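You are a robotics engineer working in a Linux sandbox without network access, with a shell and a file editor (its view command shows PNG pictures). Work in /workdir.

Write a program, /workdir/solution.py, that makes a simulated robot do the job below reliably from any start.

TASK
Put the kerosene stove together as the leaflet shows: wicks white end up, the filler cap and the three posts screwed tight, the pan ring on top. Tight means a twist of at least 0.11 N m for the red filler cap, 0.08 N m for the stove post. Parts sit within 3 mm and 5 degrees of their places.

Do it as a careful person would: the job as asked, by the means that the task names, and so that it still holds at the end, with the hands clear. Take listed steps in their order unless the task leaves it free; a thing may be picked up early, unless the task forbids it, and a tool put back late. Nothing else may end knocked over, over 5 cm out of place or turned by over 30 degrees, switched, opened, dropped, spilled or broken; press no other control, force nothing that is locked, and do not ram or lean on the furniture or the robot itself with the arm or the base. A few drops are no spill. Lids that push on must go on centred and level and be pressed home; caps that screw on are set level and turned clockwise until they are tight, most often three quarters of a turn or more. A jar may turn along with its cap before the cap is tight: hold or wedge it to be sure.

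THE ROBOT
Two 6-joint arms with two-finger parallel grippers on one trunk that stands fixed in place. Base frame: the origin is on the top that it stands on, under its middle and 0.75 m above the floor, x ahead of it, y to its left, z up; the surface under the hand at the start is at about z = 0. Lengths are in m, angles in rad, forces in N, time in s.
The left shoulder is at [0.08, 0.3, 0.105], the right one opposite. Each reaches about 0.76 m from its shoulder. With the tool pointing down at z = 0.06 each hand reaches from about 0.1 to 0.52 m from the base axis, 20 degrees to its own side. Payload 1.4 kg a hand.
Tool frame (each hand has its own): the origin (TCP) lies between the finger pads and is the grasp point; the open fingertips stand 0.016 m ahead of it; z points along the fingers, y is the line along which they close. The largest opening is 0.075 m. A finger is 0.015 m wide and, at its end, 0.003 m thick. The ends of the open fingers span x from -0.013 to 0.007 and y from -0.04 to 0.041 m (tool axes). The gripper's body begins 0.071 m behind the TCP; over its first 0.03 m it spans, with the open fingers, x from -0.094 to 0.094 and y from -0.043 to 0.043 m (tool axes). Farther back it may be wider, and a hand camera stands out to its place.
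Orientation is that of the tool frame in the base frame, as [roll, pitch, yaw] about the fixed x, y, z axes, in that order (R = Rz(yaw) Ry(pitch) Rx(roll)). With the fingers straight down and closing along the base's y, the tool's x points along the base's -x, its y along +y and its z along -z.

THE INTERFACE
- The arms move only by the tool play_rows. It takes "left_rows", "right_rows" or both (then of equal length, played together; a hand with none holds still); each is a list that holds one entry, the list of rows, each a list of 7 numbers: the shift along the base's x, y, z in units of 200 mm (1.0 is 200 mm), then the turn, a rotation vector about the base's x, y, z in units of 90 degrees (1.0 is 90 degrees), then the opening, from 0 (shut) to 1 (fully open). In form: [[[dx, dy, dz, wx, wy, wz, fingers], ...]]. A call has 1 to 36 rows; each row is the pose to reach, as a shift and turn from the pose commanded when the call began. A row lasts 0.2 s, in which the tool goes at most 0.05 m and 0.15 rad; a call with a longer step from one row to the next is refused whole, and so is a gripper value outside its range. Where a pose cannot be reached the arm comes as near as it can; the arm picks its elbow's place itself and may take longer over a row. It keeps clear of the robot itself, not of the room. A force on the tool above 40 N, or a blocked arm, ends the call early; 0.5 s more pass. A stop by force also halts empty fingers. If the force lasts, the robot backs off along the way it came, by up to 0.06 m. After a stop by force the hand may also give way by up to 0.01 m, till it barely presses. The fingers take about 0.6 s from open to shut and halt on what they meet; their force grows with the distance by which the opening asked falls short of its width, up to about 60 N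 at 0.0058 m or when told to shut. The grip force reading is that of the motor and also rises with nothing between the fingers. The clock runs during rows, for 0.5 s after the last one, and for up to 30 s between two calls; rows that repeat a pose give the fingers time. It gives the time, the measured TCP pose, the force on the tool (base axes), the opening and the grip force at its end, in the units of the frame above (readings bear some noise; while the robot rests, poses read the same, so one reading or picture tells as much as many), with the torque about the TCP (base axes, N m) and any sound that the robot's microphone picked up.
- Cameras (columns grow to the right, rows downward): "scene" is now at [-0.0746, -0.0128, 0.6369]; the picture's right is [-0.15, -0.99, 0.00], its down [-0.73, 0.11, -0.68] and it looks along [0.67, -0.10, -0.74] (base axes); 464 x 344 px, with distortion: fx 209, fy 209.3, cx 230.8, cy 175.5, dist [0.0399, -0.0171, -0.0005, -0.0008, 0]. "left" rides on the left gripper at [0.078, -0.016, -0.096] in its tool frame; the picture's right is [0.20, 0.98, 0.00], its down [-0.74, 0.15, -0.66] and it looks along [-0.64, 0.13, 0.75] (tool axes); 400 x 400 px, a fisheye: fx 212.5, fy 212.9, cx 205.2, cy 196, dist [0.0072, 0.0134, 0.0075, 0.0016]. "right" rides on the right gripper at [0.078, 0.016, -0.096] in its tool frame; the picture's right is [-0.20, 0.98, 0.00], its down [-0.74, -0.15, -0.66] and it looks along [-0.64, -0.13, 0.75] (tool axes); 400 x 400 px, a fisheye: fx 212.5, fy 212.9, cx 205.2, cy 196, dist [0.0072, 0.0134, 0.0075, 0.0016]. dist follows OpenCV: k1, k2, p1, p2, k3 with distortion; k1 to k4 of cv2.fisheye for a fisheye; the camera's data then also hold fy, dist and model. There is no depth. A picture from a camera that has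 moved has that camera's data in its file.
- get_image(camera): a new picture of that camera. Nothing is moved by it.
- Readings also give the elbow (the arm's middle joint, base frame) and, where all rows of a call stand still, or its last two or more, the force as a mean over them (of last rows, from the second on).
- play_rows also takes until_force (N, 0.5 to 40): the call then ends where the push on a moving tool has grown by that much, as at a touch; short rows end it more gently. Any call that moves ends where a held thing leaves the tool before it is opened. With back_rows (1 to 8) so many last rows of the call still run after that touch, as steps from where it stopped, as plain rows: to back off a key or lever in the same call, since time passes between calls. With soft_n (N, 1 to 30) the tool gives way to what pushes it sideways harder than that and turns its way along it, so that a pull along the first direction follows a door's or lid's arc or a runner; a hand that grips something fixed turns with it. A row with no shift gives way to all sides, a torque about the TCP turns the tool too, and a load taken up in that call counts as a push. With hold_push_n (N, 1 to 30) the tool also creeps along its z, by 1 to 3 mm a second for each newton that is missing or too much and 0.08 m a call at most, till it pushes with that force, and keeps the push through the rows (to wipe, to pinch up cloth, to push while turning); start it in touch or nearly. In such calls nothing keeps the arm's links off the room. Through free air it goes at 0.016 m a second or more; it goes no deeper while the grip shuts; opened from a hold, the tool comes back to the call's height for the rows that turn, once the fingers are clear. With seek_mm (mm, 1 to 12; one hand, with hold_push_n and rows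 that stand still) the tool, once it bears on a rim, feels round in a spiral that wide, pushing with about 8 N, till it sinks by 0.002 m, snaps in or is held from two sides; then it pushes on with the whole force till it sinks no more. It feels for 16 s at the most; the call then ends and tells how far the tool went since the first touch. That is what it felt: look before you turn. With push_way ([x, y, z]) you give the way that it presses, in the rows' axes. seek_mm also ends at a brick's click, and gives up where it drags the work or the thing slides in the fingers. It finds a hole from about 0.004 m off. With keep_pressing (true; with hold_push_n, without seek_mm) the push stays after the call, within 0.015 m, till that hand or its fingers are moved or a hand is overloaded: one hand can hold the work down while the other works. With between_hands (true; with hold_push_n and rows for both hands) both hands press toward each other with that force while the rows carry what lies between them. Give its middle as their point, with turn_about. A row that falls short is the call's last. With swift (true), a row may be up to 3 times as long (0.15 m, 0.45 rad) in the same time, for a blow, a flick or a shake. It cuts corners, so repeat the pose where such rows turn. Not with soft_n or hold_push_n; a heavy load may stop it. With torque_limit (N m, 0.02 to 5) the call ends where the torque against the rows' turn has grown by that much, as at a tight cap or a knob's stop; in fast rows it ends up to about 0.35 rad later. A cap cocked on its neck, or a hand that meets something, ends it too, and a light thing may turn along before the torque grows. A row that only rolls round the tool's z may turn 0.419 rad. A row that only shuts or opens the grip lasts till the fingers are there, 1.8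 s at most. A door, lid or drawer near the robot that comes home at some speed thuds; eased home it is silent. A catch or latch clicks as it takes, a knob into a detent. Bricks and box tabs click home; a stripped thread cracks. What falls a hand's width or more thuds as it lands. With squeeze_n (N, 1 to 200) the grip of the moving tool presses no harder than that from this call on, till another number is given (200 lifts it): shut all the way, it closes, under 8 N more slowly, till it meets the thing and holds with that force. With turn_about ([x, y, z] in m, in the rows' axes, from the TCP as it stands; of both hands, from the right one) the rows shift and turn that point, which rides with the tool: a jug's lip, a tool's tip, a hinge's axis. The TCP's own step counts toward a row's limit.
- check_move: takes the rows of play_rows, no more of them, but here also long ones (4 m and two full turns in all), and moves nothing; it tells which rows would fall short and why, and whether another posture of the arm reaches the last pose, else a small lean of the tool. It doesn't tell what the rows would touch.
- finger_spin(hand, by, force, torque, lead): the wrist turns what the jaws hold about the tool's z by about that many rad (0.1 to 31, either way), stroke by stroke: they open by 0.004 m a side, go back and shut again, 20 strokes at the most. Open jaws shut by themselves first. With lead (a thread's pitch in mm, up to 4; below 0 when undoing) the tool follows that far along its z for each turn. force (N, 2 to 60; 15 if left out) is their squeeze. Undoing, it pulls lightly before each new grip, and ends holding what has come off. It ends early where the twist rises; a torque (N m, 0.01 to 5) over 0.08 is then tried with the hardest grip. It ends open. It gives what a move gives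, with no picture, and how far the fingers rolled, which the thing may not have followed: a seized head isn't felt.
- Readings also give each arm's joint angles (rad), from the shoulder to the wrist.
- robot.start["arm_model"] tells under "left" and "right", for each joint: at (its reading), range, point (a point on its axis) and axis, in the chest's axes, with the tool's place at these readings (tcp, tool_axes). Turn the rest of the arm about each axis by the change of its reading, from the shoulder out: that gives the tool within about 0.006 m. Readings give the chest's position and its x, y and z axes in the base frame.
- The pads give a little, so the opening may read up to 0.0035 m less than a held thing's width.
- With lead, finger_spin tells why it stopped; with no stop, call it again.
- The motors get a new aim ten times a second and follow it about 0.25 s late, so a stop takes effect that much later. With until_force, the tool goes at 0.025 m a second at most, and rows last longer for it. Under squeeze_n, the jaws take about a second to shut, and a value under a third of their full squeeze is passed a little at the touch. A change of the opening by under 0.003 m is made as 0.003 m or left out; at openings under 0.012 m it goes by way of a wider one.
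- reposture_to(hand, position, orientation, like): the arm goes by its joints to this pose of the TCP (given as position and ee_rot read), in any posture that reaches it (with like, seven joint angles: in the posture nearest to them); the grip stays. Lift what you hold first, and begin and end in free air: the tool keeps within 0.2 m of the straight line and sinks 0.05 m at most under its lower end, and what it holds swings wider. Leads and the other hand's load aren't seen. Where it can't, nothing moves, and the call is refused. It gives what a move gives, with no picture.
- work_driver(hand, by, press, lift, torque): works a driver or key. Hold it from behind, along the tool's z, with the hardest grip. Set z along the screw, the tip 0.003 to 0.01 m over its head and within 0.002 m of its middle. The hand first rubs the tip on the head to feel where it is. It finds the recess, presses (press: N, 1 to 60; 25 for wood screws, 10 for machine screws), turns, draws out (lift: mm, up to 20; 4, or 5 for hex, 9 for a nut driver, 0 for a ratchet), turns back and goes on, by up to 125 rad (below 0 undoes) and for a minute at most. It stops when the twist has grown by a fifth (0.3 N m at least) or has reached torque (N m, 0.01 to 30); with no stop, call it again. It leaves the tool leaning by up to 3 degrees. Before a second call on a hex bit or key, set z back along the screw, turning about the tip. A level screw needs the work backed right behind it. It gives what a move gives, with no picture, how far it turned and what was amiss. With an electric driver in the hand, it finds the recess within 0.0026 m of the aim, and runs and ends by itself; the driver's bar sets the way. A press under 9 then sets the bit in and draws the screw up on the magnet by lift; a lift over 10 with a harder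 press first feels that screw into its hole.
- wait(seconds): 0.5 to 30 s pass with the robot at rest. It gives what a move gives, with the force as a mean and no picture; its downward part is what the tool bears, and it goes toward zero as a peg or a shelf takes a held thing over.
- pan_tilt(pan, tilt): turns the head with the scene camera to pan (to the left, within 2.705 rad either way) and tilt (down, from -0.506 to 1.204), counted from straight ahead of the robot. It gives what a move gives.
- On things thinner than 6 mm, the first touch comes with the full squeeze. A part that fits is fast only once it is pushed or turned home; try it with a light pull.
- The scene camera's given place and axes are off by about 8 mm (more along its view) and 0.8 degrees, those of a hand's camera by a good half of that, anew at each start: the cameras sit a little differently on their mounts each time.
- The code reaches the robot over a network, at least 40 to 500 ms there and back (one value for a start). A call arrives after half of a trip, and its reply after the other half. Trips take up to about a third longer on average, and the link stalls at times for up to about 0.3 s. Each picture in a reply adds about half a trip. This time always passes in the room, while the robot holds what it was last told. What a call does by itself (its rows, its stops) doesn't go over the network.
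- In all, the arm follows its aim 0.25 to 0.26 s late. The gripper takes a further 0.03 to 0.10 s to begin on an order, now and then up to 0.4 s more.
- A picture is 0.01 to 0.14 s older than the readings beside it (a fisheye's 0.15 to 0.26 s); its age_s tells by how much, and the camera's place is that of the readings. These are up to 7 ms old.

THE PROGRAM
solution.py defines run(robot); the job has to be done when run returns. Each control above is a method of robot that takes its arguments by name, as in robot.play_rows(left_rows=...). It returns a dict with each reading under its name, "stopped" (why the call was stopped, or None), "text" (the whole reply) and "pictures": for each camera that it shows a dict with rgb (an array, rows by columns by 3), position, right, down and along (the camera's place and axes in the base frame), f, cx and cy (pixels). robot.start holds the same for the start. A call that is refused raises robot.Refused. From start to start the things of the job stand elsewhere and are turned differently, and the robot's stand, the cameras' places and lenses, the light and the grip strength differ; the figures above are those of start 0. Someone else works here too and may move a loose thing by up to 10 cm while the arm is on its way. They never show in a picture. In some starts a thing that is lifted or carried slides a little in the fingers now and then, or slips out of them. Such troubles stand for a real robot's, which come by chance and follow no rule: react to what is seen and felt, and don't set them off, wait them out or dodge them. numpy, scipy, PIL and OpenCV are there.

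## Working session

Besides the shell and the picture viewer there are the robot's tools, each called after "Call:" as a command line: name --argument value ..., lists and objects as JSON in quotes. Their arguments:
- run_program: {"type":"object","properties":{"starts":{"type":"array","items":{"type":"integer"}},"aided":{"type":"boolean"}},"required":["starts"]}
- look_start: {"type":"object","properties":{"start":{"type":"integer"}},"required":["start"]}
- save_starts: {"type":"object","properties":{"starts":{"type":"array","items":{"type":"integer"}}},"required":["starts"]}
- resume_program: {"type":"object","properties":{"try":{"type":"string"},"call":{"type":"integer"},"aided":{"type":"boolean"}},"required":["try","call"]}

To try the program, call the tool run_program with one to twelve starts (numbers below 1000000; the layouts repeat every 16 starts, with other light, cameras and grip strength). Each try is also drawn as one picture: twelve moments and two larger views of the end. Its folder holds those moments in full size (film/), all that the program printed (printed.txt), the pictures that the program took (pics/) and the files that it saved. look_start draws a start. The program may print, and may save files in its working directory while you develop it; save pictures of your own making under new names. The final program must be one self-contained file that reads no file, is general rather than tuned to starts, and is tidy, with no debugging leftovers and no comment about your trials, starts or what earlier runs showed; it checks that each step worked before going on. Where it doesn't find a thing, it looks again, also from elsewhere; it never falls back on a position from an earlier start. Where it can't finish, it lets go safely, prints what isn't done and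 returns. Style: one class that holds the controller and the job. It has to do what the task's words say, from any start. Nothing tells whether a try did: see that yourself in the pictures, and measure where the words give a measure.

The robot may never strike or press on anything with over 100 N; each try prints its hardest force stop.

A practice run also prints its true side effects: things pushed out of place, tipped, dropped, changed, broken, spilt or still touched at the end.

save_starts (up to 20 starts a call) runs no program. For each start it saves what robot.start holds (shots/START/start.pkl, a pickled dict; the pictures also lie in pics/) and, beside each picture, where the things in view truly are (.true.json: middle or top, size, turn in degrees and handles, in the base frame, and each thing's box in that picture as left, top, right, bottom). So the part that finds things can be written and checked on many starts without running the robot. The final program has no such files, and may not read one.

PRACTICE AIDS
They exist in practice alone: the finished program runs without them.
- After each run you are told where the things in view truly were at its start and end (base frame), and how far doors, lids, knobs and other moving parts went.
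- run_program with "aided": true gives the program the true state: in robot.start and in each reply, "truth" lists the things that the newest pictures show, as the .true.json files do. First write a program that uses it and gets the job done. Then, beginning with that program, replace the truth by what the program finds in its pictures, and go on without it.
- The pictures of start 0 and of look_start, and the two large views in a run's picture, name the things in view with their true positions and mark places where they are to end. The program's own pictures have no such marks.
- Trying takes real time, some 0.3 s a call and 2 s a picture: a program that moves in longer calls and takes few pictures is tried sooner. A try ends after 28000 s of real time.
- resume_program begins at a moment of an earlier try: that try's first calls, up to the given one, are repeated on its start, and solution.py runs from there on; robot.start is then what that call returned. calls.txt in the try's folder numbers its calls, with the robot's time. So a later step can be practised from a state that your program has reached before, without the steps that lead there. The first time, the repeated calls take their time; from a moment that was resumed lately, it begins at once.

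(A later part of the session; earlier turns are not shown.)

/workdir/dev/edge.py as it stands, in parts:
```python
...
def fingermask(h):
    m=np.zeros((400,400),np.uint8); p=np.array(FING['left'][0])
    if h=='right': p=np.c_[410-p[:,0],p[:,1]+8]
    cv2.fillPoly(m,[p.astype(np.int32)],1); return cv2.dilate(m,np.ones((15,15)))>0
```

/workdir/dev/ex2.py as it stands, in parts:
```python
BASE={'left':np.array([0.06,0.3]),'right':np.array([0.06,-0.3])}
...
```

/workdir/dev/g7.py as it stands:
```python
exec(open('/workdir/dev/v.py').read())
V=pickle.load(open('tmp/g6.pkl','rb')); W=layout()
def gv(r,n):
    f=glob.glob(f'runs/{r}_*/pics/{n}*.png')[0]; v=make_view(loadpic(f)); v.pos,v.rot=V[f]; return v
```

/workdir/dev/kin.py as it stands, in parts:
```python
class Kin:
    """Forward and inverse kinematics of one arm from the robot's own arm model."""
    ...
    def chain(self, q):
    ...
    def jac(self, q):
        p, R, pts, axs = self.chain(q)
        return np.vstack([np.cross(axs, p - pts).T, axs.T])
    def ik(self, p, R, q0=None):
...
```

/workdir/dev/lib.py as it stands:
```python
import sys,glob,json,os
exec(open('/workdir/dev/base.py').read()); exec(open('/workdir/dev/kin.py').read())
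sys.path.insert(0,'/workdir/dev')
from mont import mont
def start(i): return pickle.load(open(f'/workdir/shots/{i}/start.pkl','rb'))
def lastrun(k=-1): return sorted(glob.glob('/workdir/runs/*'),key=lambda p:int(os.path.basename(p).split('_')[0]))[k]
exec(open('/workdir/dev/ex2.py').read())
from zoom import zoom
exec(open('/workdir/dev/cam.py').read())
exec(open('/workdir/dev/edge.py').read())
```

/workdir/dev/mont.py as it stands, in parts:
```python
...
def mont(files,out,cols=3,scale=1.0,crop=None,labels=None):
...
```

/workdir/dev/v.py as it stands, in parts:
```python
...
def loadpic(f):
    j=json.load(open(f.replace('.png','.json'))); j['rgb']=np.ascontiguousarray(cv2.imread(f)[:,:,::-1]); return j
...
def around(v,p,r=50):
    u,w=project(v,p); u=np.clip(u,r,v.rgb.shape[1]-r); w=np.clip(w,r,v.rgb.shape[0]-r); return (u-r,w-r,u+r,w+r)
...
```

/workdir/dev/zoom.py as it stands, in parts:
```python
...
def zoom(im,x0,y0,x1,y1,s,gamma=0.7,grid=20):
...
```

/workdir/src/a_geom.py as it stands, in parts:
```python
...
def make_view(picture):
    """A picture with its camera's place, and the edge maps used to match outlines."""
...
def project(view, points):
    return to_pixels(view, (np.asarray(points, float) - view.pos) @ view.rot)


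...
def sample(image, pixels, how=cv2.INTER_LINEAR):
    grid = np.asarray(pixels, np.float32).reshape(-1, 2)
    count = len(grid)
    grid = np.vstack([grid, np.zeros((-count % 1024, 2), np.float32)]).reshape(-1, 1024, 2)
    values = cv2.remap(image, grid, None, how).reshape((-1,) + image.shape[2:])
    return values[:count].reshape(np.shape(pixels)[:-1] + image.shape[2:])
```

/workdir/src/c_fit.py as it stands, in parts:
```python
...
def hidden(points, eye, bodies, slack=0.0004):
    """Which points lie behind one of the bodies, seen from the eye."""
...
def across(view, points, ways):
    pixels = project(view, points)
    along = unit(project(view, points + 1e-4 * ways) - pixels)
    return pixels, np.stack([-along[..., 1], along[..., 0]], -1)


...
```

```bash
cd /workdir && ls runs/003_start1 runs/003_start1/pics runs/005_start2/pics | head -120; cat dev/mont.py dev/zoom.py dev/g6.py; ls start0/pics
```

```text
runs/003_start1:
calls.txt
film
film.png
log.pkl
pics
printed.txt
solution.py

runs/003_start1/pics:
000_left.json
000_left.png
000_right.json
000_right.png
000_scene.json
000_scene.png
004_left.json
004_left.png
007_left.json
007_left.png
009_left.json
009_left.png
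011_left.json
011_left.png
014_left.json
014_left.png
016_left.json
016_left.png
018_left.json
018_left.png
021_left.json
021_left.png
023_left.json
023_left.png
025_left.json
025_left.png
028_left.json
028_left.png
030_left.json
030_left.png
033_left.json
033_left.png
036_left.json
036_left.png
038_left.json
038_left.png
041_left.json
041_left.png
043_left.json
043_left.png
046_left.json
046_left.png
048_right.json
048_right.png
050_right.json
050_right.png
053_right.json
053_right.png
056_right.json
056_right.png
058_right.json
058_right.png
061_right.json
061_right.png
063_right.json
063_right.png
065_right.json
065_right.png
068_right.json
068_right.png
070_right.json
070_right.png
073_right.json
073_right.png
076_right.json
076_right.png
078_right.json
078_right.png
082_left.json
082_left.png
083_right.json
083_right.png
084_scene.json
084_scene.png

runs/005_start2/pics:
000_left.json
000_left.png
000_right.json
000_right.png
000_scene.json
000_scene.png
006_left.json
006_left.png
008_left.json
008_left.png
010_left.json
010_left.png
013_left.json
013_left.png
016_left.json
016_left.png
018_left.json
018_left.png
020_left.json
020_left.png
024_left.json
024_left.png
026_left.json
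026_left.png
029_left.json
029_left.png
031_left.json
031_left.png
033_left.json
033_left.png
040_right.json
040_right.png
042_right.json
042_right.png
import sys
from PIL import Image, ImageDraw
def mont(files,out,cols=3,scale=1.0,crop=None,labels=None):
    ims=[(Image.open(f).convert('RGB') if isinstance(f,str) else Image.fromarray(f)) for f in files]
    if crop: ims=[i.crop(crop) for i in ims]
    ims=[i.resize((int(i.width*scale),int(i.height*scale)),Image.LANCZOS) for i in ims]
    w=max(i.width for i in ims);h=max(i.height for i in ims)
    W=Image.new('RGB',(w*min(cols,len(ims)),h*((len(ims)+cols-1)//cols)))
    d=ImageDraw.Draw(W)
    for k,i in enumerate(ims):
        W.paste(i,((k%cols)*w,(k//cols)*h))
        l=labels[k] if labels else (files[k].split('/')[-1] if isinstance(files[k],str) else str(k))
        d.text(((k%cols)*w+3,(k//cols)*h+3),str(l),fill=(255,255,0))
    W.save(out)
if __name__=='__main__':
    mont(sys.argv[3:],'/workdir/tmp/a.png',int(sys.argv[1]),float(sys.argv[2]))
import sys,cv2,numpy as np
def zoom(im,x0,y0,x1,y1,s,gamma=0.7,grid=20):
    if isinstance(im,str): im=cv2.imread(im)[:,:,::-1]
    c=np.ascontiguousarray(im[y0:y1,x0:x1]); c=cv2.resize(c,None,fx=s,fy=s,interpolation=cv2.INTER_CUBIC)
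    c=(255*(c/255.)**gamma).astype(np.uint8)
    if grid:
        for x in range(-(-x0//grid)*grid,x1,grid):
            X=int((x-x0+.5)*s); cv2.line(c,(X,0),(X,8),(0,255,255)); cv2.putText(c,str(x),(X-10,20),0,0.35,(0,255,255))
        for y in range(-(-y0//grid)*grid,y1,grid):
            Y=int((y-y0+.5)*s); cv2.line(c,(0,Y),(8,Y),(0,255,255)); cv2.putText(c,str(y),(10,Y+4),0,0.35,(0,255,255))
    return c
exec(open('/workdir/dev/v.py').read())
W=layout(); V={}
for f in sorted(glob.glob('runs/003_start1/pics/*t.png'))+sorted(glob.glob('runs/005_start2/pics/*t.png')):
    h='left' if 'left' in f else 'right'
    v=make_view(loadpic(f)); v.free[fingermask(h)]=0
    PT=[shown(b,v,W,8) for b in W]; P=np.vstack([p for p,t in PT]); T=np.vstack([t for p,t in PT]); k=sample(v.free,project(v,P),cv2.INTER_NEAREST)>0; P=P[k];T=T[k]
    ax=lambda i:np.r_[0,0,0,v.rot[:,i]]
    M=grid((ax(0),6*D,.6*D),(ax(1),6*D,.6*D),(ax(2),4*D,2*D)); m=M[agreement(v,P,T,M,v.pos,1.5).argmax()]; displace(v,-m)
    cov,good,tot=fit([v],W,[np.r_[[.01]*3,[.05]*3]]+[np.full(6,1e-6)]*len(W),W,(6,5,4,3,3,2,2,1.5))
    print(f[5:8],f[-13:-4],'%d/%d'%(good.sum(),tot.sum()),end='; ')
    if good.sum()>.55*tot.sum(): V[f]=(v.pos,v.rot)
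pickle.dump(V,open('tmp/g6.pkl','wb'))
000_left.json
000_left.png
000_right.json
000_right.png
000_scene.json
000_scene.png
```

View /workdir/start0/pics/000_scene.png

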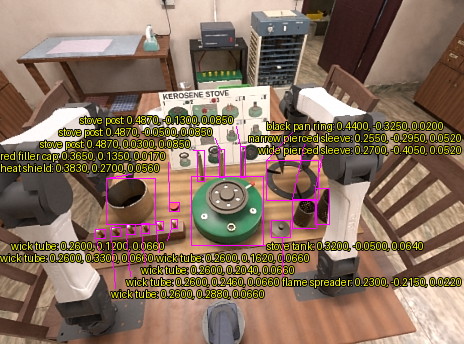

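```bash
cd /workdir && python3 dev/mont.py 6 0.8 runs/003_start1/pics/0{04,07,09,11,14,16,18,21,23,25,28,30,33,36,38,41,43,46}_left.png runs/003_start1/pics/0{48,50,53,56,58,61,63,65,68,70,73,76}_right.png
```

```text
(no output)
```

View /workdir/tmp/a.png

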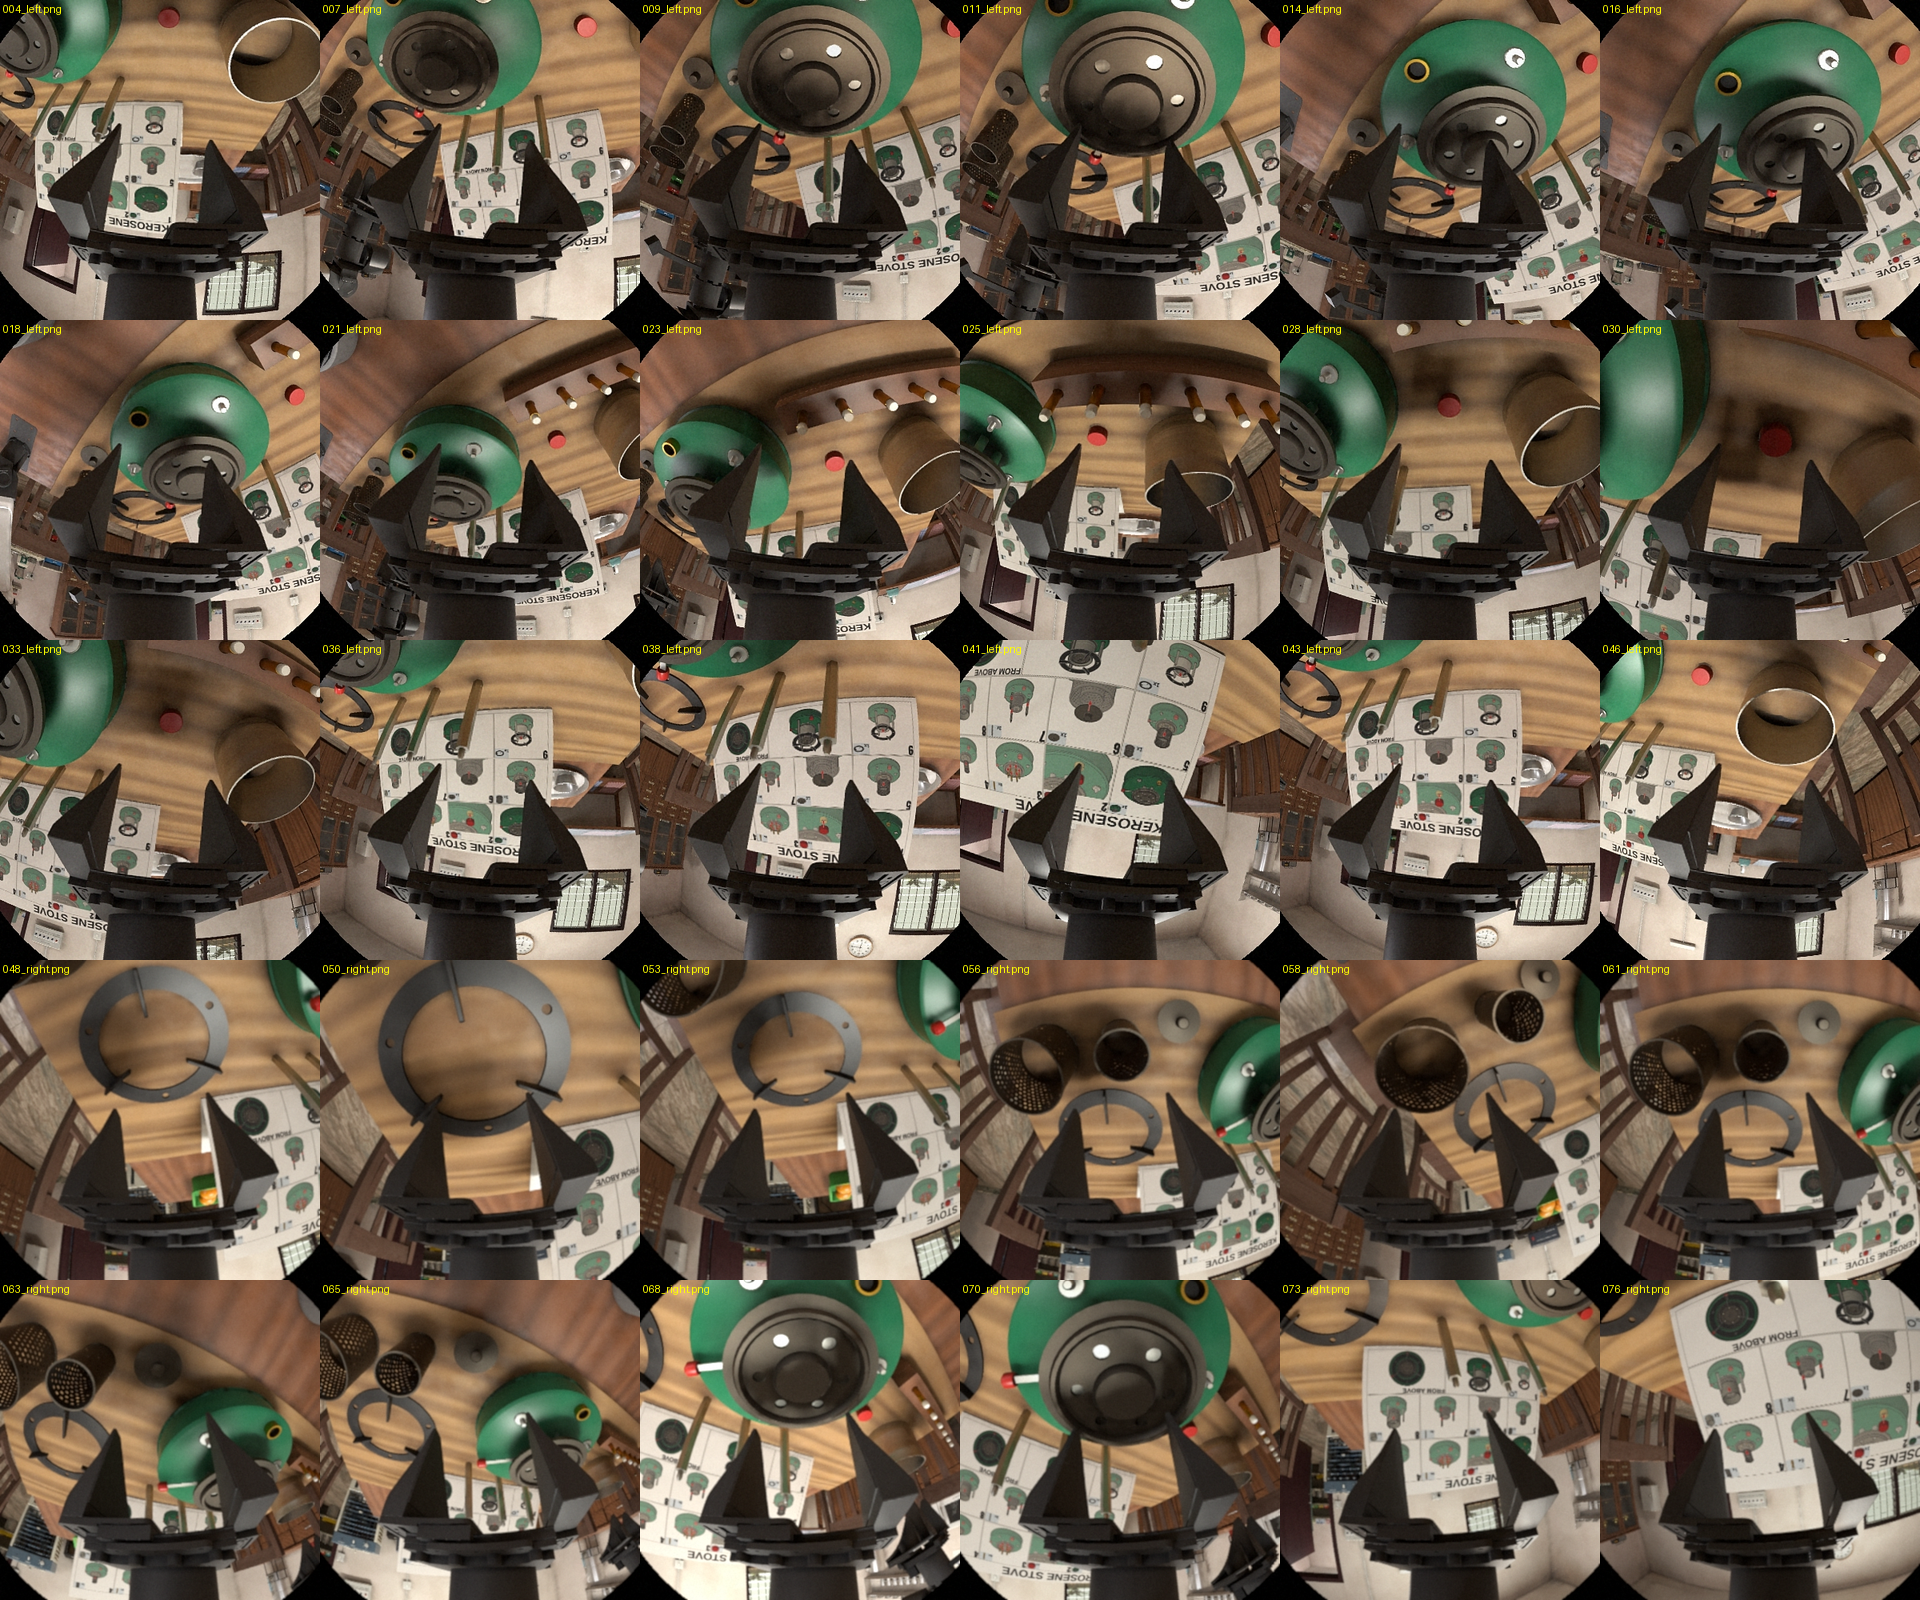

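```bash
cd /workdir && cat > dev/g8.py <<'EOF'
exec(open('/workdir/dev/g7.py').read())
views=[]
for f,(p,R) in V.items():
    v=make_view(loadpic(f)); v.pos,v.rot=p,R; v.free[fingermask('left' if 'left' in f else 'right')]=0; v.name=f[5:8]+f[-13:-4]; views.append(v)
print(len(views))
def scan(body,at,rs,zs,others=None,near=.3,top=3):
    # agreement of a circle of radius r at height z, summed over views
    S=np.zeros((len(rs),len(zs))); 
    ang=np.arange(72)*2*np.pi/72; T=np.c_[-np.sin(ang),np.cos(ang),0*ang]; C=np.c_[np.cos(ang),np.sin(ang),0*ang]
    N=0
    for v in views:
        c=body.pos+[at[0],at[1],0]
        if np.linalg.norm(v.pos-c)>near: continue
        P0=c+C*np.mean(rs)+[0,0,np.mean(zs)]
        keep=~hidden(P0,v.pos,W,slack=.004)&(sample(v.free,project(v,P0),cv2.INTER_NEAREST)>0)
        if keep.sum()<5: continue
        N+=1
        g=cv2.GaussianBlur(v.rgb,(0,0),.6); gx=cv2.Sobel(g,cv2.CV_32F,1,0)/8; gy=cv2.Sobel(g,cv2.CV_32F,0,1)/8
        P=c+C[keep]*np.array(rs)[:,None,None,None]+np.array(zs)[None,:,None,None]*UP
        px,n=across(v,P,T[keep]); d=sample(gx,px)*n[...,:1]+sample(gy,px)*n[...,1:]
        S+=np.sqrt(np.linalg.norm(d,axis=-1)).sum(-1)
    from scipy.ndimage import maximum_filter
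    pk=np.argwhere((S==maximum_filter(S,5))); pk=sorted(pk,key=lambda k:-S[tuple(k)])[:top]
    return N,[(round(rs[i]*1000,1),round(zs[j]*1000,1),round(S[i,j]/np.median(S),2)) for i,j in pk]
A=lambda a,b,s=.25:np.arange(a,b+1e-6,s)/1000
B={b.kind:b for b in W}
if __name__=='__main__':
  for name,b,at,rs,zs in [('ring out',B['ring'],(0,0),A(96,108),A(-1,9)),('ring in',B['ring'],(0,0),A(72,82),A(-1,9)),
    *[('ring hole',B['ring'],p,A(3,8),A(-1,9)) for p in STUDS],
    ('narrow top',B['narrow'],(0,0),A(22,31),A(80,90)),('narrow bot',B['narrow'],(0,0),A(22,31),A(-3,4)),
    ('wide top',B['wide'],(0,0),A(43,53),A(80,90)),('wide bot',B['wide'],(0,0),A(43,53),A(-3,4)),
    ('shield top',B['shield'],(0,0),A(56,65),A(89,99)),('shield bot',B['shield'],(0,0),A(56,65),A(-3,4)),
    ('spr disc',B['spreader'],(0,0),A(27,34),A(4,16)),('spr knob',B['spreader'],(0,0),A(4,10),A(20,29)),('spr knobb',B['spreader'],(0,0),A(4,10),A(8,16)),
    ('cap top',B['cap'],(0,0),A(12,17),A(13,19)),('cap bot',B['cap'],(0,0),A(12,17),A(-3,4)),
    *[('stud tip',B['tank'],p,A(2,5),A(70,84)) for p in STUDS],*[('stud base',B['tank'],p,A(7,12),A(58,68)) for p in STUDS],
    *[('hole',B['tank'],p,A(4,7.5),A(94,103)) for p in WICK_HOLES[:3]],('neck',B['tank'],NECK,A(7,13),A(68,76)),
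    ('wick top',W[11],(0,0),A(3,6),A(55,65)),('wick top',W[12],(0,0),A(3,6),A(55,65)),('wick top',W[13],(0,0),A(3,6),A(55,65)),
    ]:
    print(name,scan(b,at,rs,zs))
EOF
python3 dev/g8.py | sed 's/np.float64//g'
```

```text
63
ring out (6, [((103.8), (3.2), (1.59)), ((96.0), (-1.0), (0.42)), ((97.2), (-1.0), (0.42))])
ring in (5, [((75.0), (0.5), (1.54)), ((75.5), (5.5), (1.26)), ((82.0), (5.2), (0.4))])
ring hole (3, [((3.8), (1.0), (1.55)), ((3.0), (7.5), (1.13)), ((8.0), (9.0), (1.01))])
ring hole (6, [((5.2), (4.8), (1.37))])
ring hole (5, [((5.0), (6.0), (1.31)), ((4.0), (1.8), (1.09))])
narrow top (4, [((25.8), (85.0), (1.43))])
narrow bot (5, [((26.5), (-3.0), (1.29)), ((27.8), (3.8), (1.28))])
wide top (6, [((48.8), (83.2), (1.51)), ((47.2), (85.2), (1.51)), ((45.5), (80.0), (1.02))])
wide bot (7, [((48.5), (-1.2), (1.39)), ((49.2), (3.8), (1.25))])
shield top (6, [((59.5), (94.0), (1.9)), ((62.0), (94.0), (1.58))])
shield bot (6, [((60.5), (-2.0), (1.3)), ((58.2), (2.0), (1.2)), ((62.5), (4.0), (0.96))])
spr disc (7, [((30.8), (10.0), (1.33)), ((32.2), (6.2), (1.18))])
spr knob (6, [((6.2), (23.5), (1.19)), ((8.8), (20.0), (1.05)), ((7.5), (28.5), (1.04))])
spr knobb (0, [((4.0), (8.0), (nan)), ((4.0), (8.2), (nan)), ((4.0), (8.5), (nan))])
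cap top (10, [((14.5), (15.5), (1.26))])
cap bot (11, [((15.5), (1.2), (1.18)), ((12.0), (4.0), (0.8))])
stud tip (8, [((2.8), (76.8), (1.58)), ((4.0), (70.0), (0.88))])
stud tip (13, [((2.8), (76.0), (1.59)), ((4.8), (70.0), (1.11))])
stud tip (11, [((2.8), (76.5), (1.58)), ((4.5), (74.2), (1.12)), ((2.8), (70.0), (1.1))])
stud base (5, [((10.2), (64.0), (1.38))])
stud base (17, [((10.0), (63.2), (1.47))])
stud base (14, [((10.0), (63.5), (1.43)), ((7.0), (59.2), (0.86))])
hole (0, [((4.0), (94.0), (nan)), ((4.0), (94.2), (nan)), ((4.0), (94.5), (nan))])
hole (0, [((4.0), (94.0), (nan)), ((4.0), (94.2), (nan)), ((4.0), (94.5), (nan))])
hole (0, [((4.0), (94.0), (nan)), ((4.0), (94.2), (nan)), ((4.0), (94.5), (nan))])
neck (17, [((8.5), (72.2), (1.41)), ((11.8), (72.2), (1.15))])
wick top (4, [((4.0), (60.5), (1.42))])
wick top (4, [((4.0), (60.2), (1.65))])
wick top (3, [((4.0), (59.5), (1.97)), ((3.0), (65.0), (0.6))])/workdir/dev/g8.py:24: RuntimeWarning: invalid value encountered in scalar divide
  return N,[(round(rs[i]*1000,1),round(zs[j]*1000,1),round(S[i,j]/np.median(S),2)) for i,j in pk]
```

```bash
cd /workdir && cat > /tmp/t.py <<'EOF'
exec(open('/workdir/dev/g7.py').read())
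ims=[]
for r,n,i,rad in [('003','050',6,130),('003','048',6,100),('003','056',6,70),('003','056',5,35),('003','063',5,35),('003','009',5,35),('003','038',7,65),('003','009',8,65),('003','070',8,65),('003','011',8,65),('003','056',2,50),('003','025',12,40)]:
    try: v=gv(r,n)
    except KeyError: print('no',n); continue
    b=W[i]; c=b.pos+[0,0,SHAPES[b.kind].height/2]
    x0,y0,x1,y1=[int(a) for a in around(v,c,rad)]
    ims.append(zoom(v.rgb.astype(np.uint8),x0,y0,x1,y1,480/(2*rad),.6))
mont(ims,'tmp/a.png',4)
EOF
python3 /tmp/t.py
```

```text
(no output)
```

View /workdir/tmp/a.png

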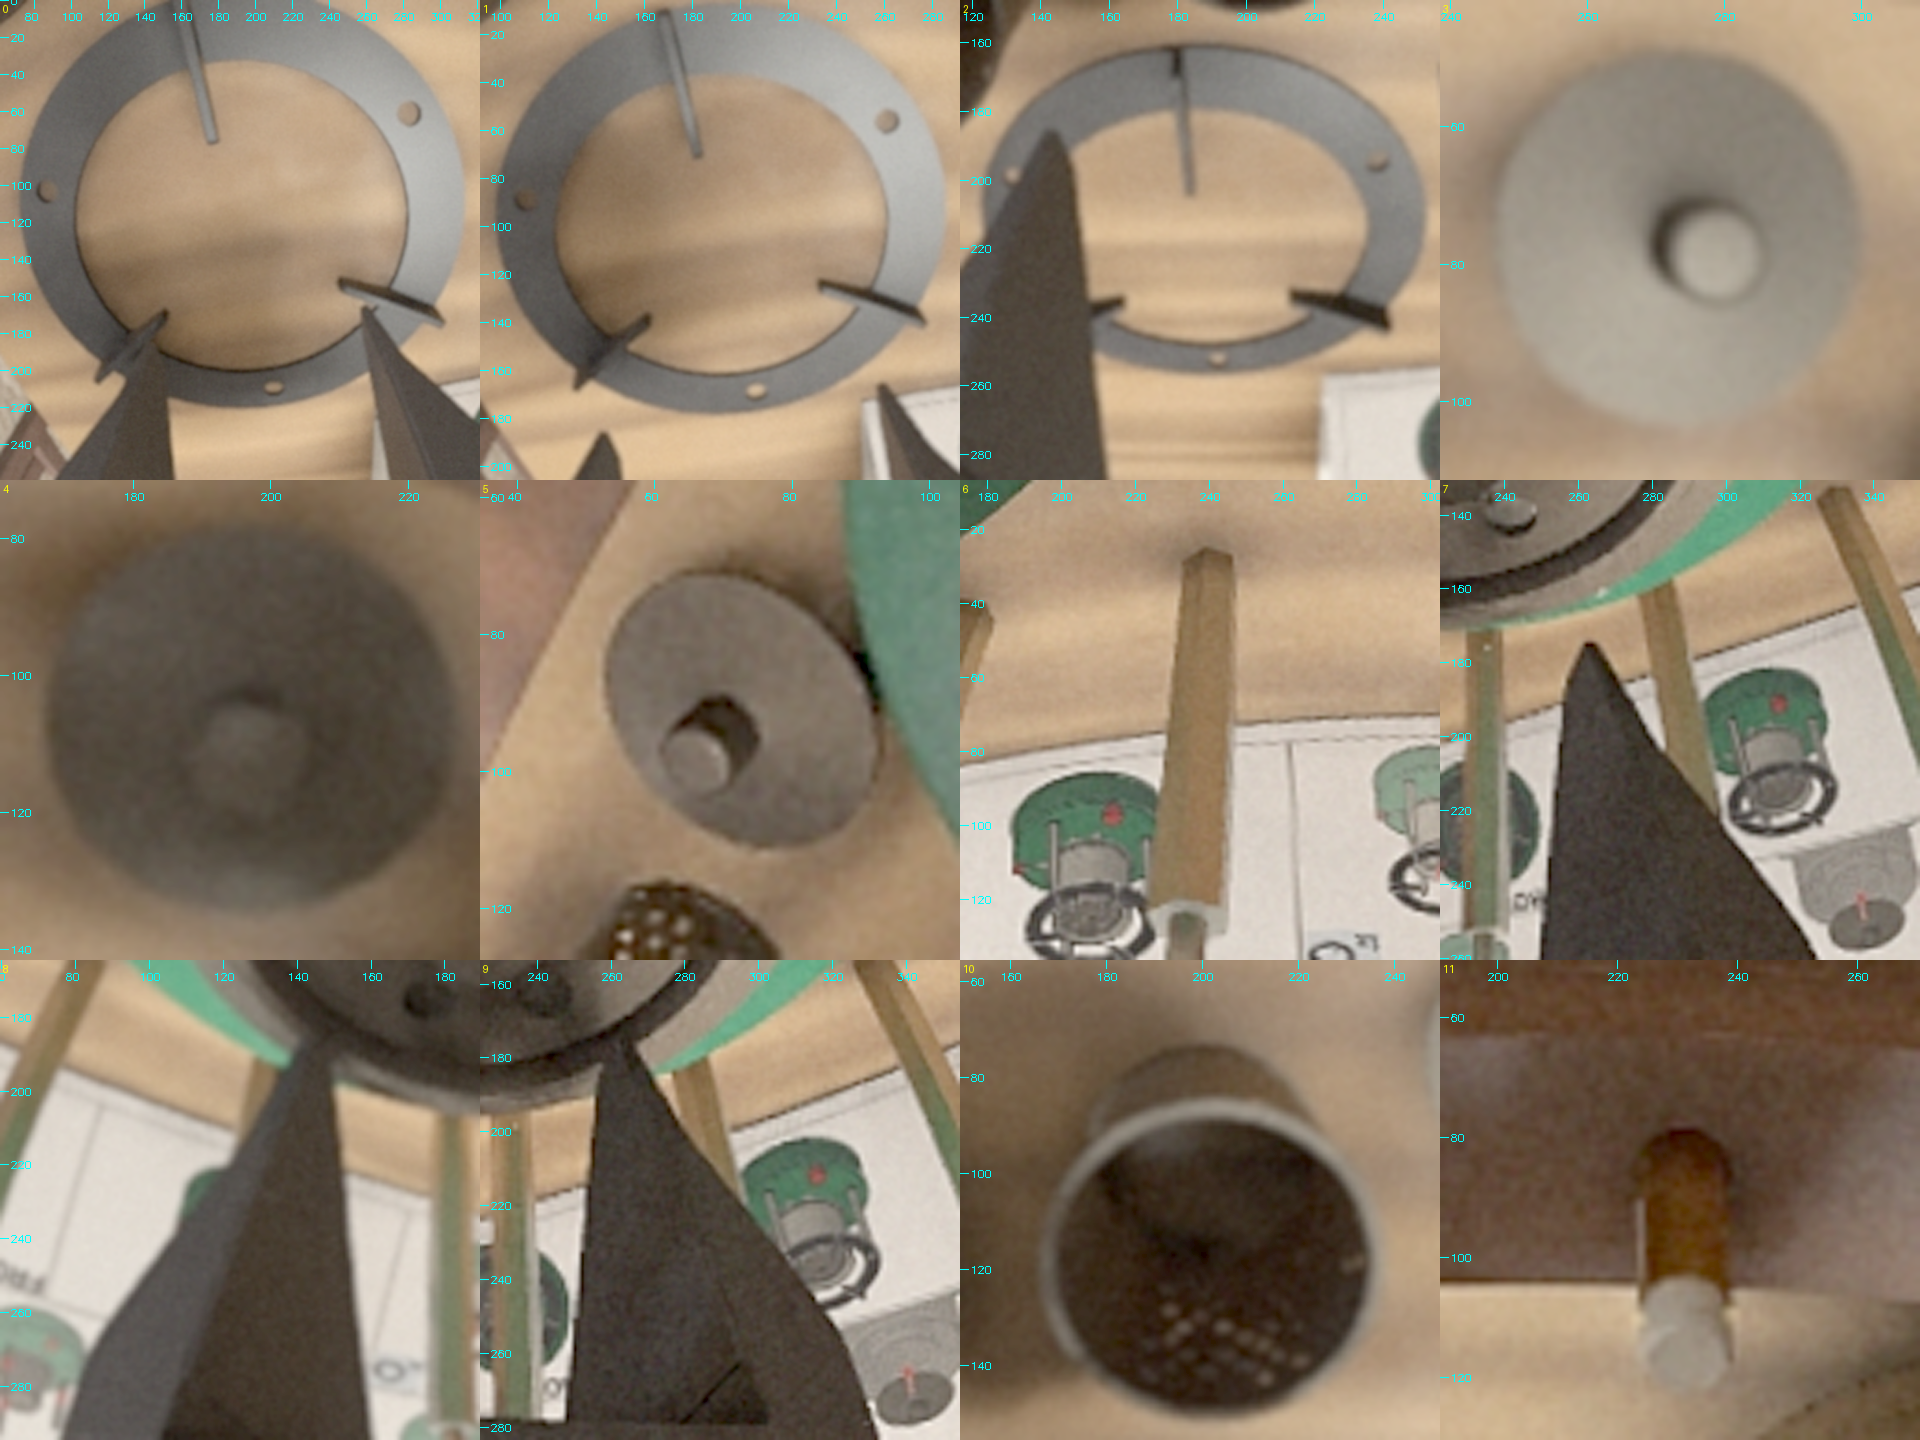

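```bash
cd /workdir && cat > dev/g9.py <<'EOF'
exec(open('/workdir/dev/lib.py').read())
def grav(K,q):
    p,R,pts,ax=K.chain(q); cs=[(pts[1]+pts[2])/2,(pts[2]+pts[3])/2,pts[4],pts[5]*.6+p*.4]; ms=[1.2,1.0,.5,.7]; first=[1,2,3,5]
    return np.array([sum(mm*np.cross(c-pts[j],[0,0,-9.8])@ax[j] for c,mm,f in zip(cs,ms,first) if f>=j) for j in range(6)])
for run in ['003_start1','004_start2','004_start3','004_start5']:
    L=pickle.load(open(f'runs/{run}/log.pkl','rb')); st=start(int(run.split('start')[1]))
    for h in BASE:
        K=Kin(st,h); prev=None; D_=[]
        for tag,o in L:
            if tag[0]=='play' and tag[1]==h:
                if o['stopped'] or any('reach' in k for k in o): break
                qj=np.array(o[h+'_joint angles'])[K.use]
                q=K.ik(np.array(o[h+'_position']),Rot.from_euler('xyz',o[h+'_ee_rot']).as_matrix(),qj)[0]; c=K.ik(*tag[2],qj)[0]
                tau=K.jac(q).T@np.r_[o[h+'_ft_force'],o[h+'_moment']]
                if prev is not None: D_.append((q-prev,c-q,grav(K,q),tau))
                prev=q
        dq,lag,g,tau=map(np.array,zip(*D_))
        s=''
        for j in range(6):
            k=np.abs(dq[:,j])>.03; sg=np.sign(dq[k,j]); A=np.c_[sg,np.ones(k.sum())]
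            if j in(1,2,3): A=np.c_[A,g[k,j]-g[k,j].mean(),sg*(g[k,j]-g[k,j].mean())]
            x=np.linalg.lstsq(A,lag[k,j]*1000,rcond=None)[0]; r=lag[k,j]*1000-A@x
            kk=np.polyfit(lag[:,j],tau[:,j],1); 
            s+=f'\n   j{j+1} n{k.sum()} {x.round(1)} sd {r.std():.1f} gmean {g[:,j].mean():.1f}  tau/lag {kk.round(2)} corr {np.corrcoef(lag[:,j],tau[:,j])[0,1]:.2f}'
        print(run,h,s)
EOF
python3 dev/g9.py
```

```text
003_start1 left 
   j1 n16 [4.6 0. ] sd 3.8 gmean 0.0  tau/lag [-19.1   -0.01] corr -0.40
   j2 n18 [ 9.9  7.8  4.2 -0.1] sd 16.4 gmean 6.5  tau/lag [-12.43  -0.04] corr -0.18
   j3 n17 [23.9 -9.3 19.1 -2.9] sd 11.8 gmean 4.6  tau/lag [-65.51  -0.56] corr -0.90
   j4 n15 [ 12.9   7.1 -17.9   3.4] sd 6.4 gmean 0.5  tau/lag [25.73 -0.  ] corr 0.32
   j5 n7 [ -4.3 -20.3] sd 36.7 gmean -0.0  tau/lag [-9.54 -0.03] corr -0.83
   j6 n5 [17.3 -1.7] sd 4.3 gmean 0.0  tau/lag [-6.3  -0.01] corr -0.77
003_start1 right 
   j1 n8 [5.5 0.8] sd 2.1 gmean 0.0  tau/lag [-35.5  -0. ] corr -0.75
   j2 n11 [20.5 -1.2 -1.7  1.8] sd 2.5 gmean 6.5  tau/lag [39.37  0.17] corr 0.86
   j3 n10 [17.1 -2.4 24.7 -6.6] sd 3.1 gmean 4.4  tau/lag [-86.24  -0.03] corr -0.93
   j4 n7 [13.1 -0.7 -8.3 11. ] sd 4.0 gmean 0.4  tau/lag [15.88  0.24] corr 0.17
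   j5 n3 [21.4  1.1] sd 4.1 gmean 0.0  tau/lag [3.24 0.02] corr 0.33
   j6 n3 [19.7 -4.6] sd 4.2 gmean -0.0  tau/lag [-5.68 -0.05] corr -0.64
004_start2 left 
   j1 n10 [6.2 0.8] sd 3.0 gmean 0.0  tau/lag [-23.86  -0.01] corr -0.71
   j2 n12 [ 17.9   3.2  -8.2 -11.2] sd 9.5 gmean 7.0  tau/lag [30.42  0.26] corr 0.85
   j3 n9 [18.9 -5.8 -1.3  0.9] sd 5.3 gmean 4.7  tau/lag [-81.95  -0.16] corr -0.91
   j4 n8 [16.2  1.4 -6.9  8.9] sd 3.8 gmean 0.7  tau/lag [53.94  0.14] corr 0.70
   j5 n9 [15.2 -0.1] sd 4.3 gmean 0.0  tau/lag [ 5. -0.] corr 0.58
   j6 n8 [18.9  2.8] sd 2.5 gmean -0.0  tau/lag [-5.52  0.  ] corr -0.83
004_start2 right 
   j1 n6 [6.3 0.1] sd 0.7 gmean 0.0  tau/lag [-34.84  -0.  ] corr -0.78
   j2 n12 [15.8 -2.6 -4.6 -4. ] sd 11.7 gmean 7.0  tau/lag [36.82  0.28] corr 0.89
   j3 n10 [ 16.1   4.7 -13.7  11.5] sd 11.2 gmean 4.7  tau/lag [-96.74   0.18] corr -0.94
   j4 n9 [  8.8  -8.6 -22.4 -20.7] sd 3.2 gmean 0.7  tau/lag [67.86  0.37] corr 0.68
   j5 n8 [18.8  2. ] sd 3.1 gmean -0.0  tau/lag [ 6.71 -0.  ] corr 0.71
   j6 n8 [19.7  1. ] sd 3.0 gmean 0.0  tau/lag [-6.07 -0.01] corr -0.85
004_start3 left 
   j1 n11 [ 6.7 -0.9] sd 2.3 gmean 0.0  tau/lag [-27.92  -0.01] corr -0.73
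   j2 n11 [ 7.1 -9.7 15.1 11.6] sd 11.0 gmean 7.0  tau/lag [35.75  0.4 ] corr 0.94
   j3 n11 [ 17.4  -1.1  -2.  -32.2] sd 15.7 gmean 4.7  tau/lag [-87.39   0.1 ] corr -0.87
   j4 n9 [ 13.8  -4.5   3.1 -25.4] sd 8.7 gmean 0.7  tau/lag [54.87  0.23] corr 0.66
   j5 n11 [14.8 -4.9] sd 5.3 gmean -0.0  tau/lag [3.58 0.01] corr 0.47
   j6 n11 [14.4 -2.3] sd 7.9 gmean 0.0  tau/lag [-5.74 -0.01] corr -0.82
004_start3 right 
   j1 n7 [ 4.2 -0.4] sd 4.4 gmean 0.0  tau/lag [-25.35  -0.06] corr -0.66
   j2 n8 [28.2  3.3 -8.2 -5.2] sd 4.2 gmean 7.0  tau/lag [34.76  0.21] corr 0.90
   j3 n13 [ 12.9   0.4 -10.1 -26.7] sd 10.5 gmean 4.7  tau/lag [-94.29  -0.27] corr -0.90
   j4 n7 [23.2 -1.4 25.6  4.5] sd 3.0 gmean 0.7  tau/lag [48.28  0.13] corr 0.58
   j5 n8 [16.6 -0.5] sd 2.0 gmean -0.0  tau/lag [4.12 0.01] corr 0.56
   j6 n10 [17.4 -0.9] sd 6.1 gmean 0.0  tau/lag [-5.17 -0.02] corr -0.82
004_start5 left 
   j1 n9 [5.5 0.4] sd 3.1 gmean 0.0  tau/lag [-32.14   0.01] corr -0.72
   j2 n11 [ 21.7   3.9 -11.8 -12.3] sd 11.4 gmean 7.0  tau/lag [30.72  0.29] corr 0.81
   j3 n9 [12.2  0.1 -0.6  5.2] sd 12.3 gmean 4.7  tau/lag [-95.54  -0.04] corr -0.89
   j4 n9 [ 12.2  -3.9  -4.7 -24.4] sd 7.9 gmean 0.7  tau/lag [52.93  0.18] corr 0.56
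   j5 n8 [17.9  0.6] sd 5.1 gmean 0.0  tau/lag [5.11 0.  ] corr 0.56
   j6 n8 [21.8  0.3] sd 2.4 gmean 0.0  tau/lag [-5.34 -0.01] corr -0.76
004_start5 right 
   j1 n7 [ 4.3 -1.3] sd 3.2 gmean 0.0  tau/lag [-29.69   0.02] corr -0.66
   j2 n10 [17.9 -1.1 -0.9 -3. ] sd 10.3 gmean 7.0  tau/lag [29.59  0.32] corr 0.85
   j3 n10 [15.4 -1.5 -6.7  6.6] sd 7.6 gmean 4.7  tau/lag [-91.74  -0.19] corr -0.87
   j4 n9 [11.1 -0.7 -7.3 -0.1] sd 4.7 gmean 0.7  tau/lag [69.89  0.12] corr 0.70
   j5 n10 [16.8 -1.3] sd 6.9 gmean -0.0  tau/lag [ 3.69 -0.  ] corr 0.52
   j6 n8 [17.2  1.3] sd 2.2 gmean 0.0  tau/lag [-5.4 -0. ] corr -0.74
```

```bash
cd /workdir && cat > /tmp/t.py <<'EOF'
exec(open('/workdir/dev/lib.py').read())
st=start(1)
for h in BASE:
    K=Kin(st,h); print(h,'at',K.at,'\nlo',K.lo,'\nhi',K.hi,'\npoint\n',K.point,'\naxis\n',K.axis,'\ntcp',K.tcp,K.rot)
    print(st['arm_model'][h]['point'][2],st['arm_model'][h]['axis'][2],st['arm_model'][h]['range'][2])
print({k:(v if k!='rgb' else v.shape) for k,v in st['pictures']['left'].items()})
print([k for k in st])
print(json.dumps(json.load(open(glob.glob('shots/1/pics/*scene.true.json')[0])))[:1800])
EOF
python3 /tmp/t.py; cat dev/edge.py | head -20; tail -20 runs/003_start1/printed.txt | cut -c1-300
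```

```text
left at [0.0105 0.4428 1.287  1.4231 1.5591 0.0159] 
lo [-2.5831 -1.5359  0.0349 -1.5359  0.0349 -2.0595] 
hi [3.0194 2.0595 3.0543 1.5359 3.1067 2.0595] 
point
 [[0.06   0.3    0.0642]
 [0.08   0.2998 0.1051]
 [0.1931 0.2986 0.3437]
 [0.4445 0.2959 0.3642]
 [0.4832 0.2956 0.2897]
 [0.4433 0.2956 0.2549]] 
axis
 [[ 0.      0.     -1.    ]
 [ 0.0105  0.9999  0.    ]
 [ 0.0105  0.9999  0.    ]
 [ 0.0105  0.9999  0.    ]
 [ 0.9999 -0.0105 -0.0113]
 [ 0.0114  0.0116  0.9999]] 
tcp [0.3978 0.2938 0.1244] [[-0.9999 -0.0055 -0.0114]
 [-0.0054  0.9999 -0.0116]
 [ 0.0115 -0.0115 -0.9999]]
[0.08, 0.2998, 0.0] [0.0, 0.0, 0.0] [0.0, 0.0]
right at [0.0101 0.4526 1.2861 1.4223 1.5595 0.0159] 
lo [-2.5831 -1.5359  0.0349 -1.5359  0.0349 -2.0595] 
hi [3.0194 2.0595 3.0543 1.5359 3.1067 2.0595] 
point
 [[ 0.06   -0.3     0.0642]
 [ 0.08   -0.2998  0.1051]
 [ 0.1954 -0.2986  0.3426]
 [ 0.447  -0.2961  0.3608]
 [ 0.4851 -0.2957  0.286 ]
 [ 0.4449 -0.2957  0.2515]] 
axis
 [[ 0.      0.      1.    ]
 [-0.0101  0.9999  0.    ]
 [-0.0101  0.9999  0.    ]
 [-0.0101  0.9999  0.    ]
 [-0.9998 -0.0101  0.0194]
 [-0.0195  0.0111 -0.9997]] 
tcp [ 0.3983 -0.294   0.1214] [[-0.9998  0.0059 -0.0195]
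 [ 0.0057  0.9999  0.0111]
 [ 0.0196  0.011  -0.9997]]
[0.08, -0.2998, 0.0] [0.0, 0.0, 0.0] [0.0, 0.0]
{'position': array([0.3201, 0.2789, 0.2216]), 'right': array([-0.2084,  0.978 , -0.0093]), 'down': array([0.7451, 0.1648, 0.6462]), 'along': array([ 0.6335,  0.1277, -0.7631]), 'f': 212.5, 'cx': 205.2, 'cy': 196.0, 'fy': 212.9, 'dist': array([0.0072, 0.0134, 0.0075, 0.0016]), 'model': 'fisheye', 'age_s': 0.165, 'rgb': (400, 400, 3)}
['stopped', 'text', 'time_s', 'left_position', 'left_ee_rot', 'left_ft_force', 'left_moment', 'left_finger_gap', 'left_grasp_force', 'left_joint angles', 'left_elbow', 'right_position', 'right_ee_rot', 'right_ft_force', 'right_moment', 'right_finger_gap', 'right_grasp_force', 'right_joint angles', 'right_elbow', 'chest position', 'chest axes', 'head pan, tilt', 'pictures', 'arm_model']
{"time_s": 0.0, "things": [{"name": "stove tank", "centre": [0.32, 0.0, 0.064], "size": [0.236, 0.236, 0.109], "yaw": -90.0, "tilt": 0, "foot_top_z": [0.009, 0.118], "box": [199, 144, 265, 204]}, {"name": "wick tube", "centre": [0.26, 0.17, 0.066], "size": [0.01, 0.01, 0.06], "yaw": -90.0, "tilt": 0, "foot_top_z": [0.036, 0.096], "box": [180, 176, 185, 185]}, {"name": "wick tube", "centre": [0.26, 0.212, 0.066], "size": [0.01, 0.01, 0.06], "yaw": -90.0, "tilt": 0, "foot_top_z": [0.036, 0.096], "box": [167, 176, 173, 185]}, {"name": "wick tube", "centre": [0.26, 0.38, 0.066], "size": [0.01, 0.01, 0.06], "yaw": -90.0, "tilt": 0, "foot_top_z": [0.036, 0.096]}, {"name": "wick tube", "centre": [0.26, 0.254, 0.066], "size": [0.01, 0.01, 0.06], "yaw": -90.0, "tilt": 0, "foot_top_z": [0.036, 0.096], "box": [155, 175, 161, 185]}, {"name": "wick tube", "centre": [0.26, 0.296, 0.066], "size": [0.01, 0.01, 0.06], "yaw": -90.0, "tilt": 0, "foot_top_z": [0.036, 0.096], "box":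 [142, 175, 149, 185]}, {"name": "wide pierced sleeve", "centre": [0.27, -0.355, 0.052], "size": [0.099, 0.099, 0.085], "yaw": 0.0, "tilt": 0, "foot_top_z": [0.009, 0.094], "box": [314, 163, 346, 200]}, {"name": "wick tube", "centre": [0.26, 0.338, 0.066], "size": [0.01, 0.01, 0.06], "yaw": -90.0, "tilt": 0, "foot_top_z": [0.036, 0.096], "box": [129, 175, 137, 185]}, {"name": "narrow pierced sleeve", "centre": [0.255, -0.245, 0.052], "size": [0.057, 0.057, 0.085], "yaw": 0.0, "tilt": 0, "foot_top_z": [0.009, 0.094], "box": [290, 172, 314, 198]}, {"name": "black pan ring", "centre": [0.44, -0.275, 0.02], "size": [0.208, 0.208, 0.022], "yaw": -90.0, "tilt": 0, "foot_top_z": [0.009, 0.031], "box": [272, 135, 323, 173]}, {"name": "heat shield", "centre": [0.385, 0.32, 0.056], "size": [0.124, 0.124, 0.094], "yaw": 0.0
def prep(cam):
    if not hasattr(cam,'im'): cam.im=cv2.GaussianBlur(cam.rgb.astype(np.float32),(0,0),0.6)
    return cam.im
def find_edges(cam,P,T,reach,pol=None):
    uv=cam.proj(P); t=cam.proj(P+1e-4*T)-uv; t/=np.linalg.norm(t,axis=1,keepdims=True)+1e-12
    n=np.stack([-t[:,1],t[:,0]],1); o=np.arange(-reach-1,reach+1.01,0.25)
    prof=0
    for a in (-1,0,1):
        g=(uv[:,None]+n[:,None]*o[None,:,None]+a*t[:,None]).astype(np.float32)
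        prof=prof+cv2.remap(prep(cam),g[...,0],g[...,1],cv2.INTER_CUBIC,borderMode=cv2.BORDER_REPLICATE)/3
    d=(prof[:,4:]-prof[:,:-4]); m=np.linalg.norm(d,axis=2); o=o[2:-2]
    if pol is not None: m=m*(np.sign(d.sum(2))==pol)
    pk=(m[:,1:-1]>=m[:,:-2])&(m[:,1:-1]>m[:,2:])
    sc=m[:,1:-1]*pk*np.exp(-0.5*(o[1:-1]/reach*1.3)**2); i=sc.argmax(1)+1; k=np.arange(len(P))
    a,b,c=m[k,i-1],m[k,i],m[k,i+1]; off=o[i]+0.25*0.5*(a-c)/np.minimum(a-2*b+c,-1e-6)
    ok=(sc.max(1)>8)&(uv>3).all(1)&(uv<np.array(cam.rgb.shape[1::-1])-4).all(1)
    if cam.fish: ok&=np.linalg.norm(uv-cam.c,axis=1)<228
    return uv+n*off[:,None],n,ok
def cyl_side(cam,c,r,z0,z1,side,n=12,r1=None):
    d=np.array(c[:2])-cam.pos[:2]; L=np.linalg.norm(d); d/=L; p=np.array([-d[1],d[0]])*side
left [0.45, 0.12, 0.22] 35 0 [-5.3  6.  -5.4] [0.6319 1.3408 1.269 ] [-2.1, 0.8, -2.1]
left [0.48, 0.06, 0.2] 35 0 [-3.2  6.4 -0.6] [0.1266 0.3799 1.0109] [-5.3, 2.4, -3.2]
left [0.56, 0.1, 0.22] 45 25 [-2.9 -2.7  6.6] [-0.3934 -0.7406 -1.6484] [-7.1, 4.5, -4.4]
UNREACHABLE left [0.57 0.03 0.22] -9 [0.5594 0.7417 0.6325 1.0475 1.9224 0.3751]
left [0.45, 0.12, 0.25] 35 0 [ 6.2 -4.4 -1.6] [-0.0624 -0.5462  1.025 ] [4.5, -2.3, 3.0]
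left [0.36, 0.3, 0.2] 20 0 [ 5.6  0.1 -0.3] [ 0.4631 -0.5108  0.4336] [2.9, -0.9, 2.9]
right [0.45, -0.27, 0.14] 10 0 [-7.3 -2.3  1.9] [ 0.5488  0.7566 -0.9972] [-5.7, -1.0, -3.3]
right [0.46, -0.27, 0.07] 0 0 [-1.8 -1.6  4.4] [ 0.538  -0.6524 -0.7572] [-7.6, -0.7, -2.4]
right [0.4, -0.27, 0.17] 10 0 [ 6.6 -1.1 -3.7] [ 0.508  -0.2736 -0.8537] [4.7, -0.3, 2.8]
right [0.28, -0.25, 0.15] 0 0 [4.3 2.  0.1] [ 0.6784 -0.2627 -1.0225] [3.3, -0.9, 2.2]
right [0.29, -0.35, 0.15] 0 0 [-3.8  2.1 -1.6] [ 0.2012 -0.0437  0.0268] [-3.5, 1.3, -2.4]
right [0.28, -0.25, 0.15] 0 0 [ 3.6  1.8 -1. ] [ 0.5684  0.2417 -0.9107] [5.1, 0.3, 2.1]
right [0.25, -0.15, 0.13] 0 0 [-0.5  1.5  5.5] [ 1.1476 -0.4862 -0.779 ] [-0.6, 0.4, 1.3]
right [0.25, -0.15, 0.17] 10 0 [-3.3 -1.5 -6.3] [-0.7084  1.5198 -0.839 ] [-0.7, -1.2, -2.1]
right [0.34, 0.02, 0.16] 15 0 [ 0.  -1.2  1.4] [ 0.8257  0.0498 -0.6635] [-4.9, -5.8, -3.9]
right [0.34, 0.02, 0.14] 10 0 [-0.3 -0.6  1.5] [ 0.9306 -0.0268 -0.5998] [-3.6, -5.7, -3.5]
right [0.45, -0.12, 0.25] 35 0 [-1.2  2.6 -4.9] [-0.5287  1.3251  0.062 ] [3.6, 2.9, 4.2]
right [0.56, -0.1, 0.22] 45 -25 [-5.4 -6.   1.3] [-0.1274  1.2908  0.8034] [-6.3, -3.9, -4.6]
UNREACHABLE right [ 0.57 -0.03  0.22] -9 [0.5594 0.7423 0.6311 1.0484 1.9224 0.3753]
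right [0.45, -0.12, 0.25] 35 0 [ 6.2  4.7 -2.1] [ 0.1004 -0.4032 -0.9587] [2.6, 1.5, 2.4]
```

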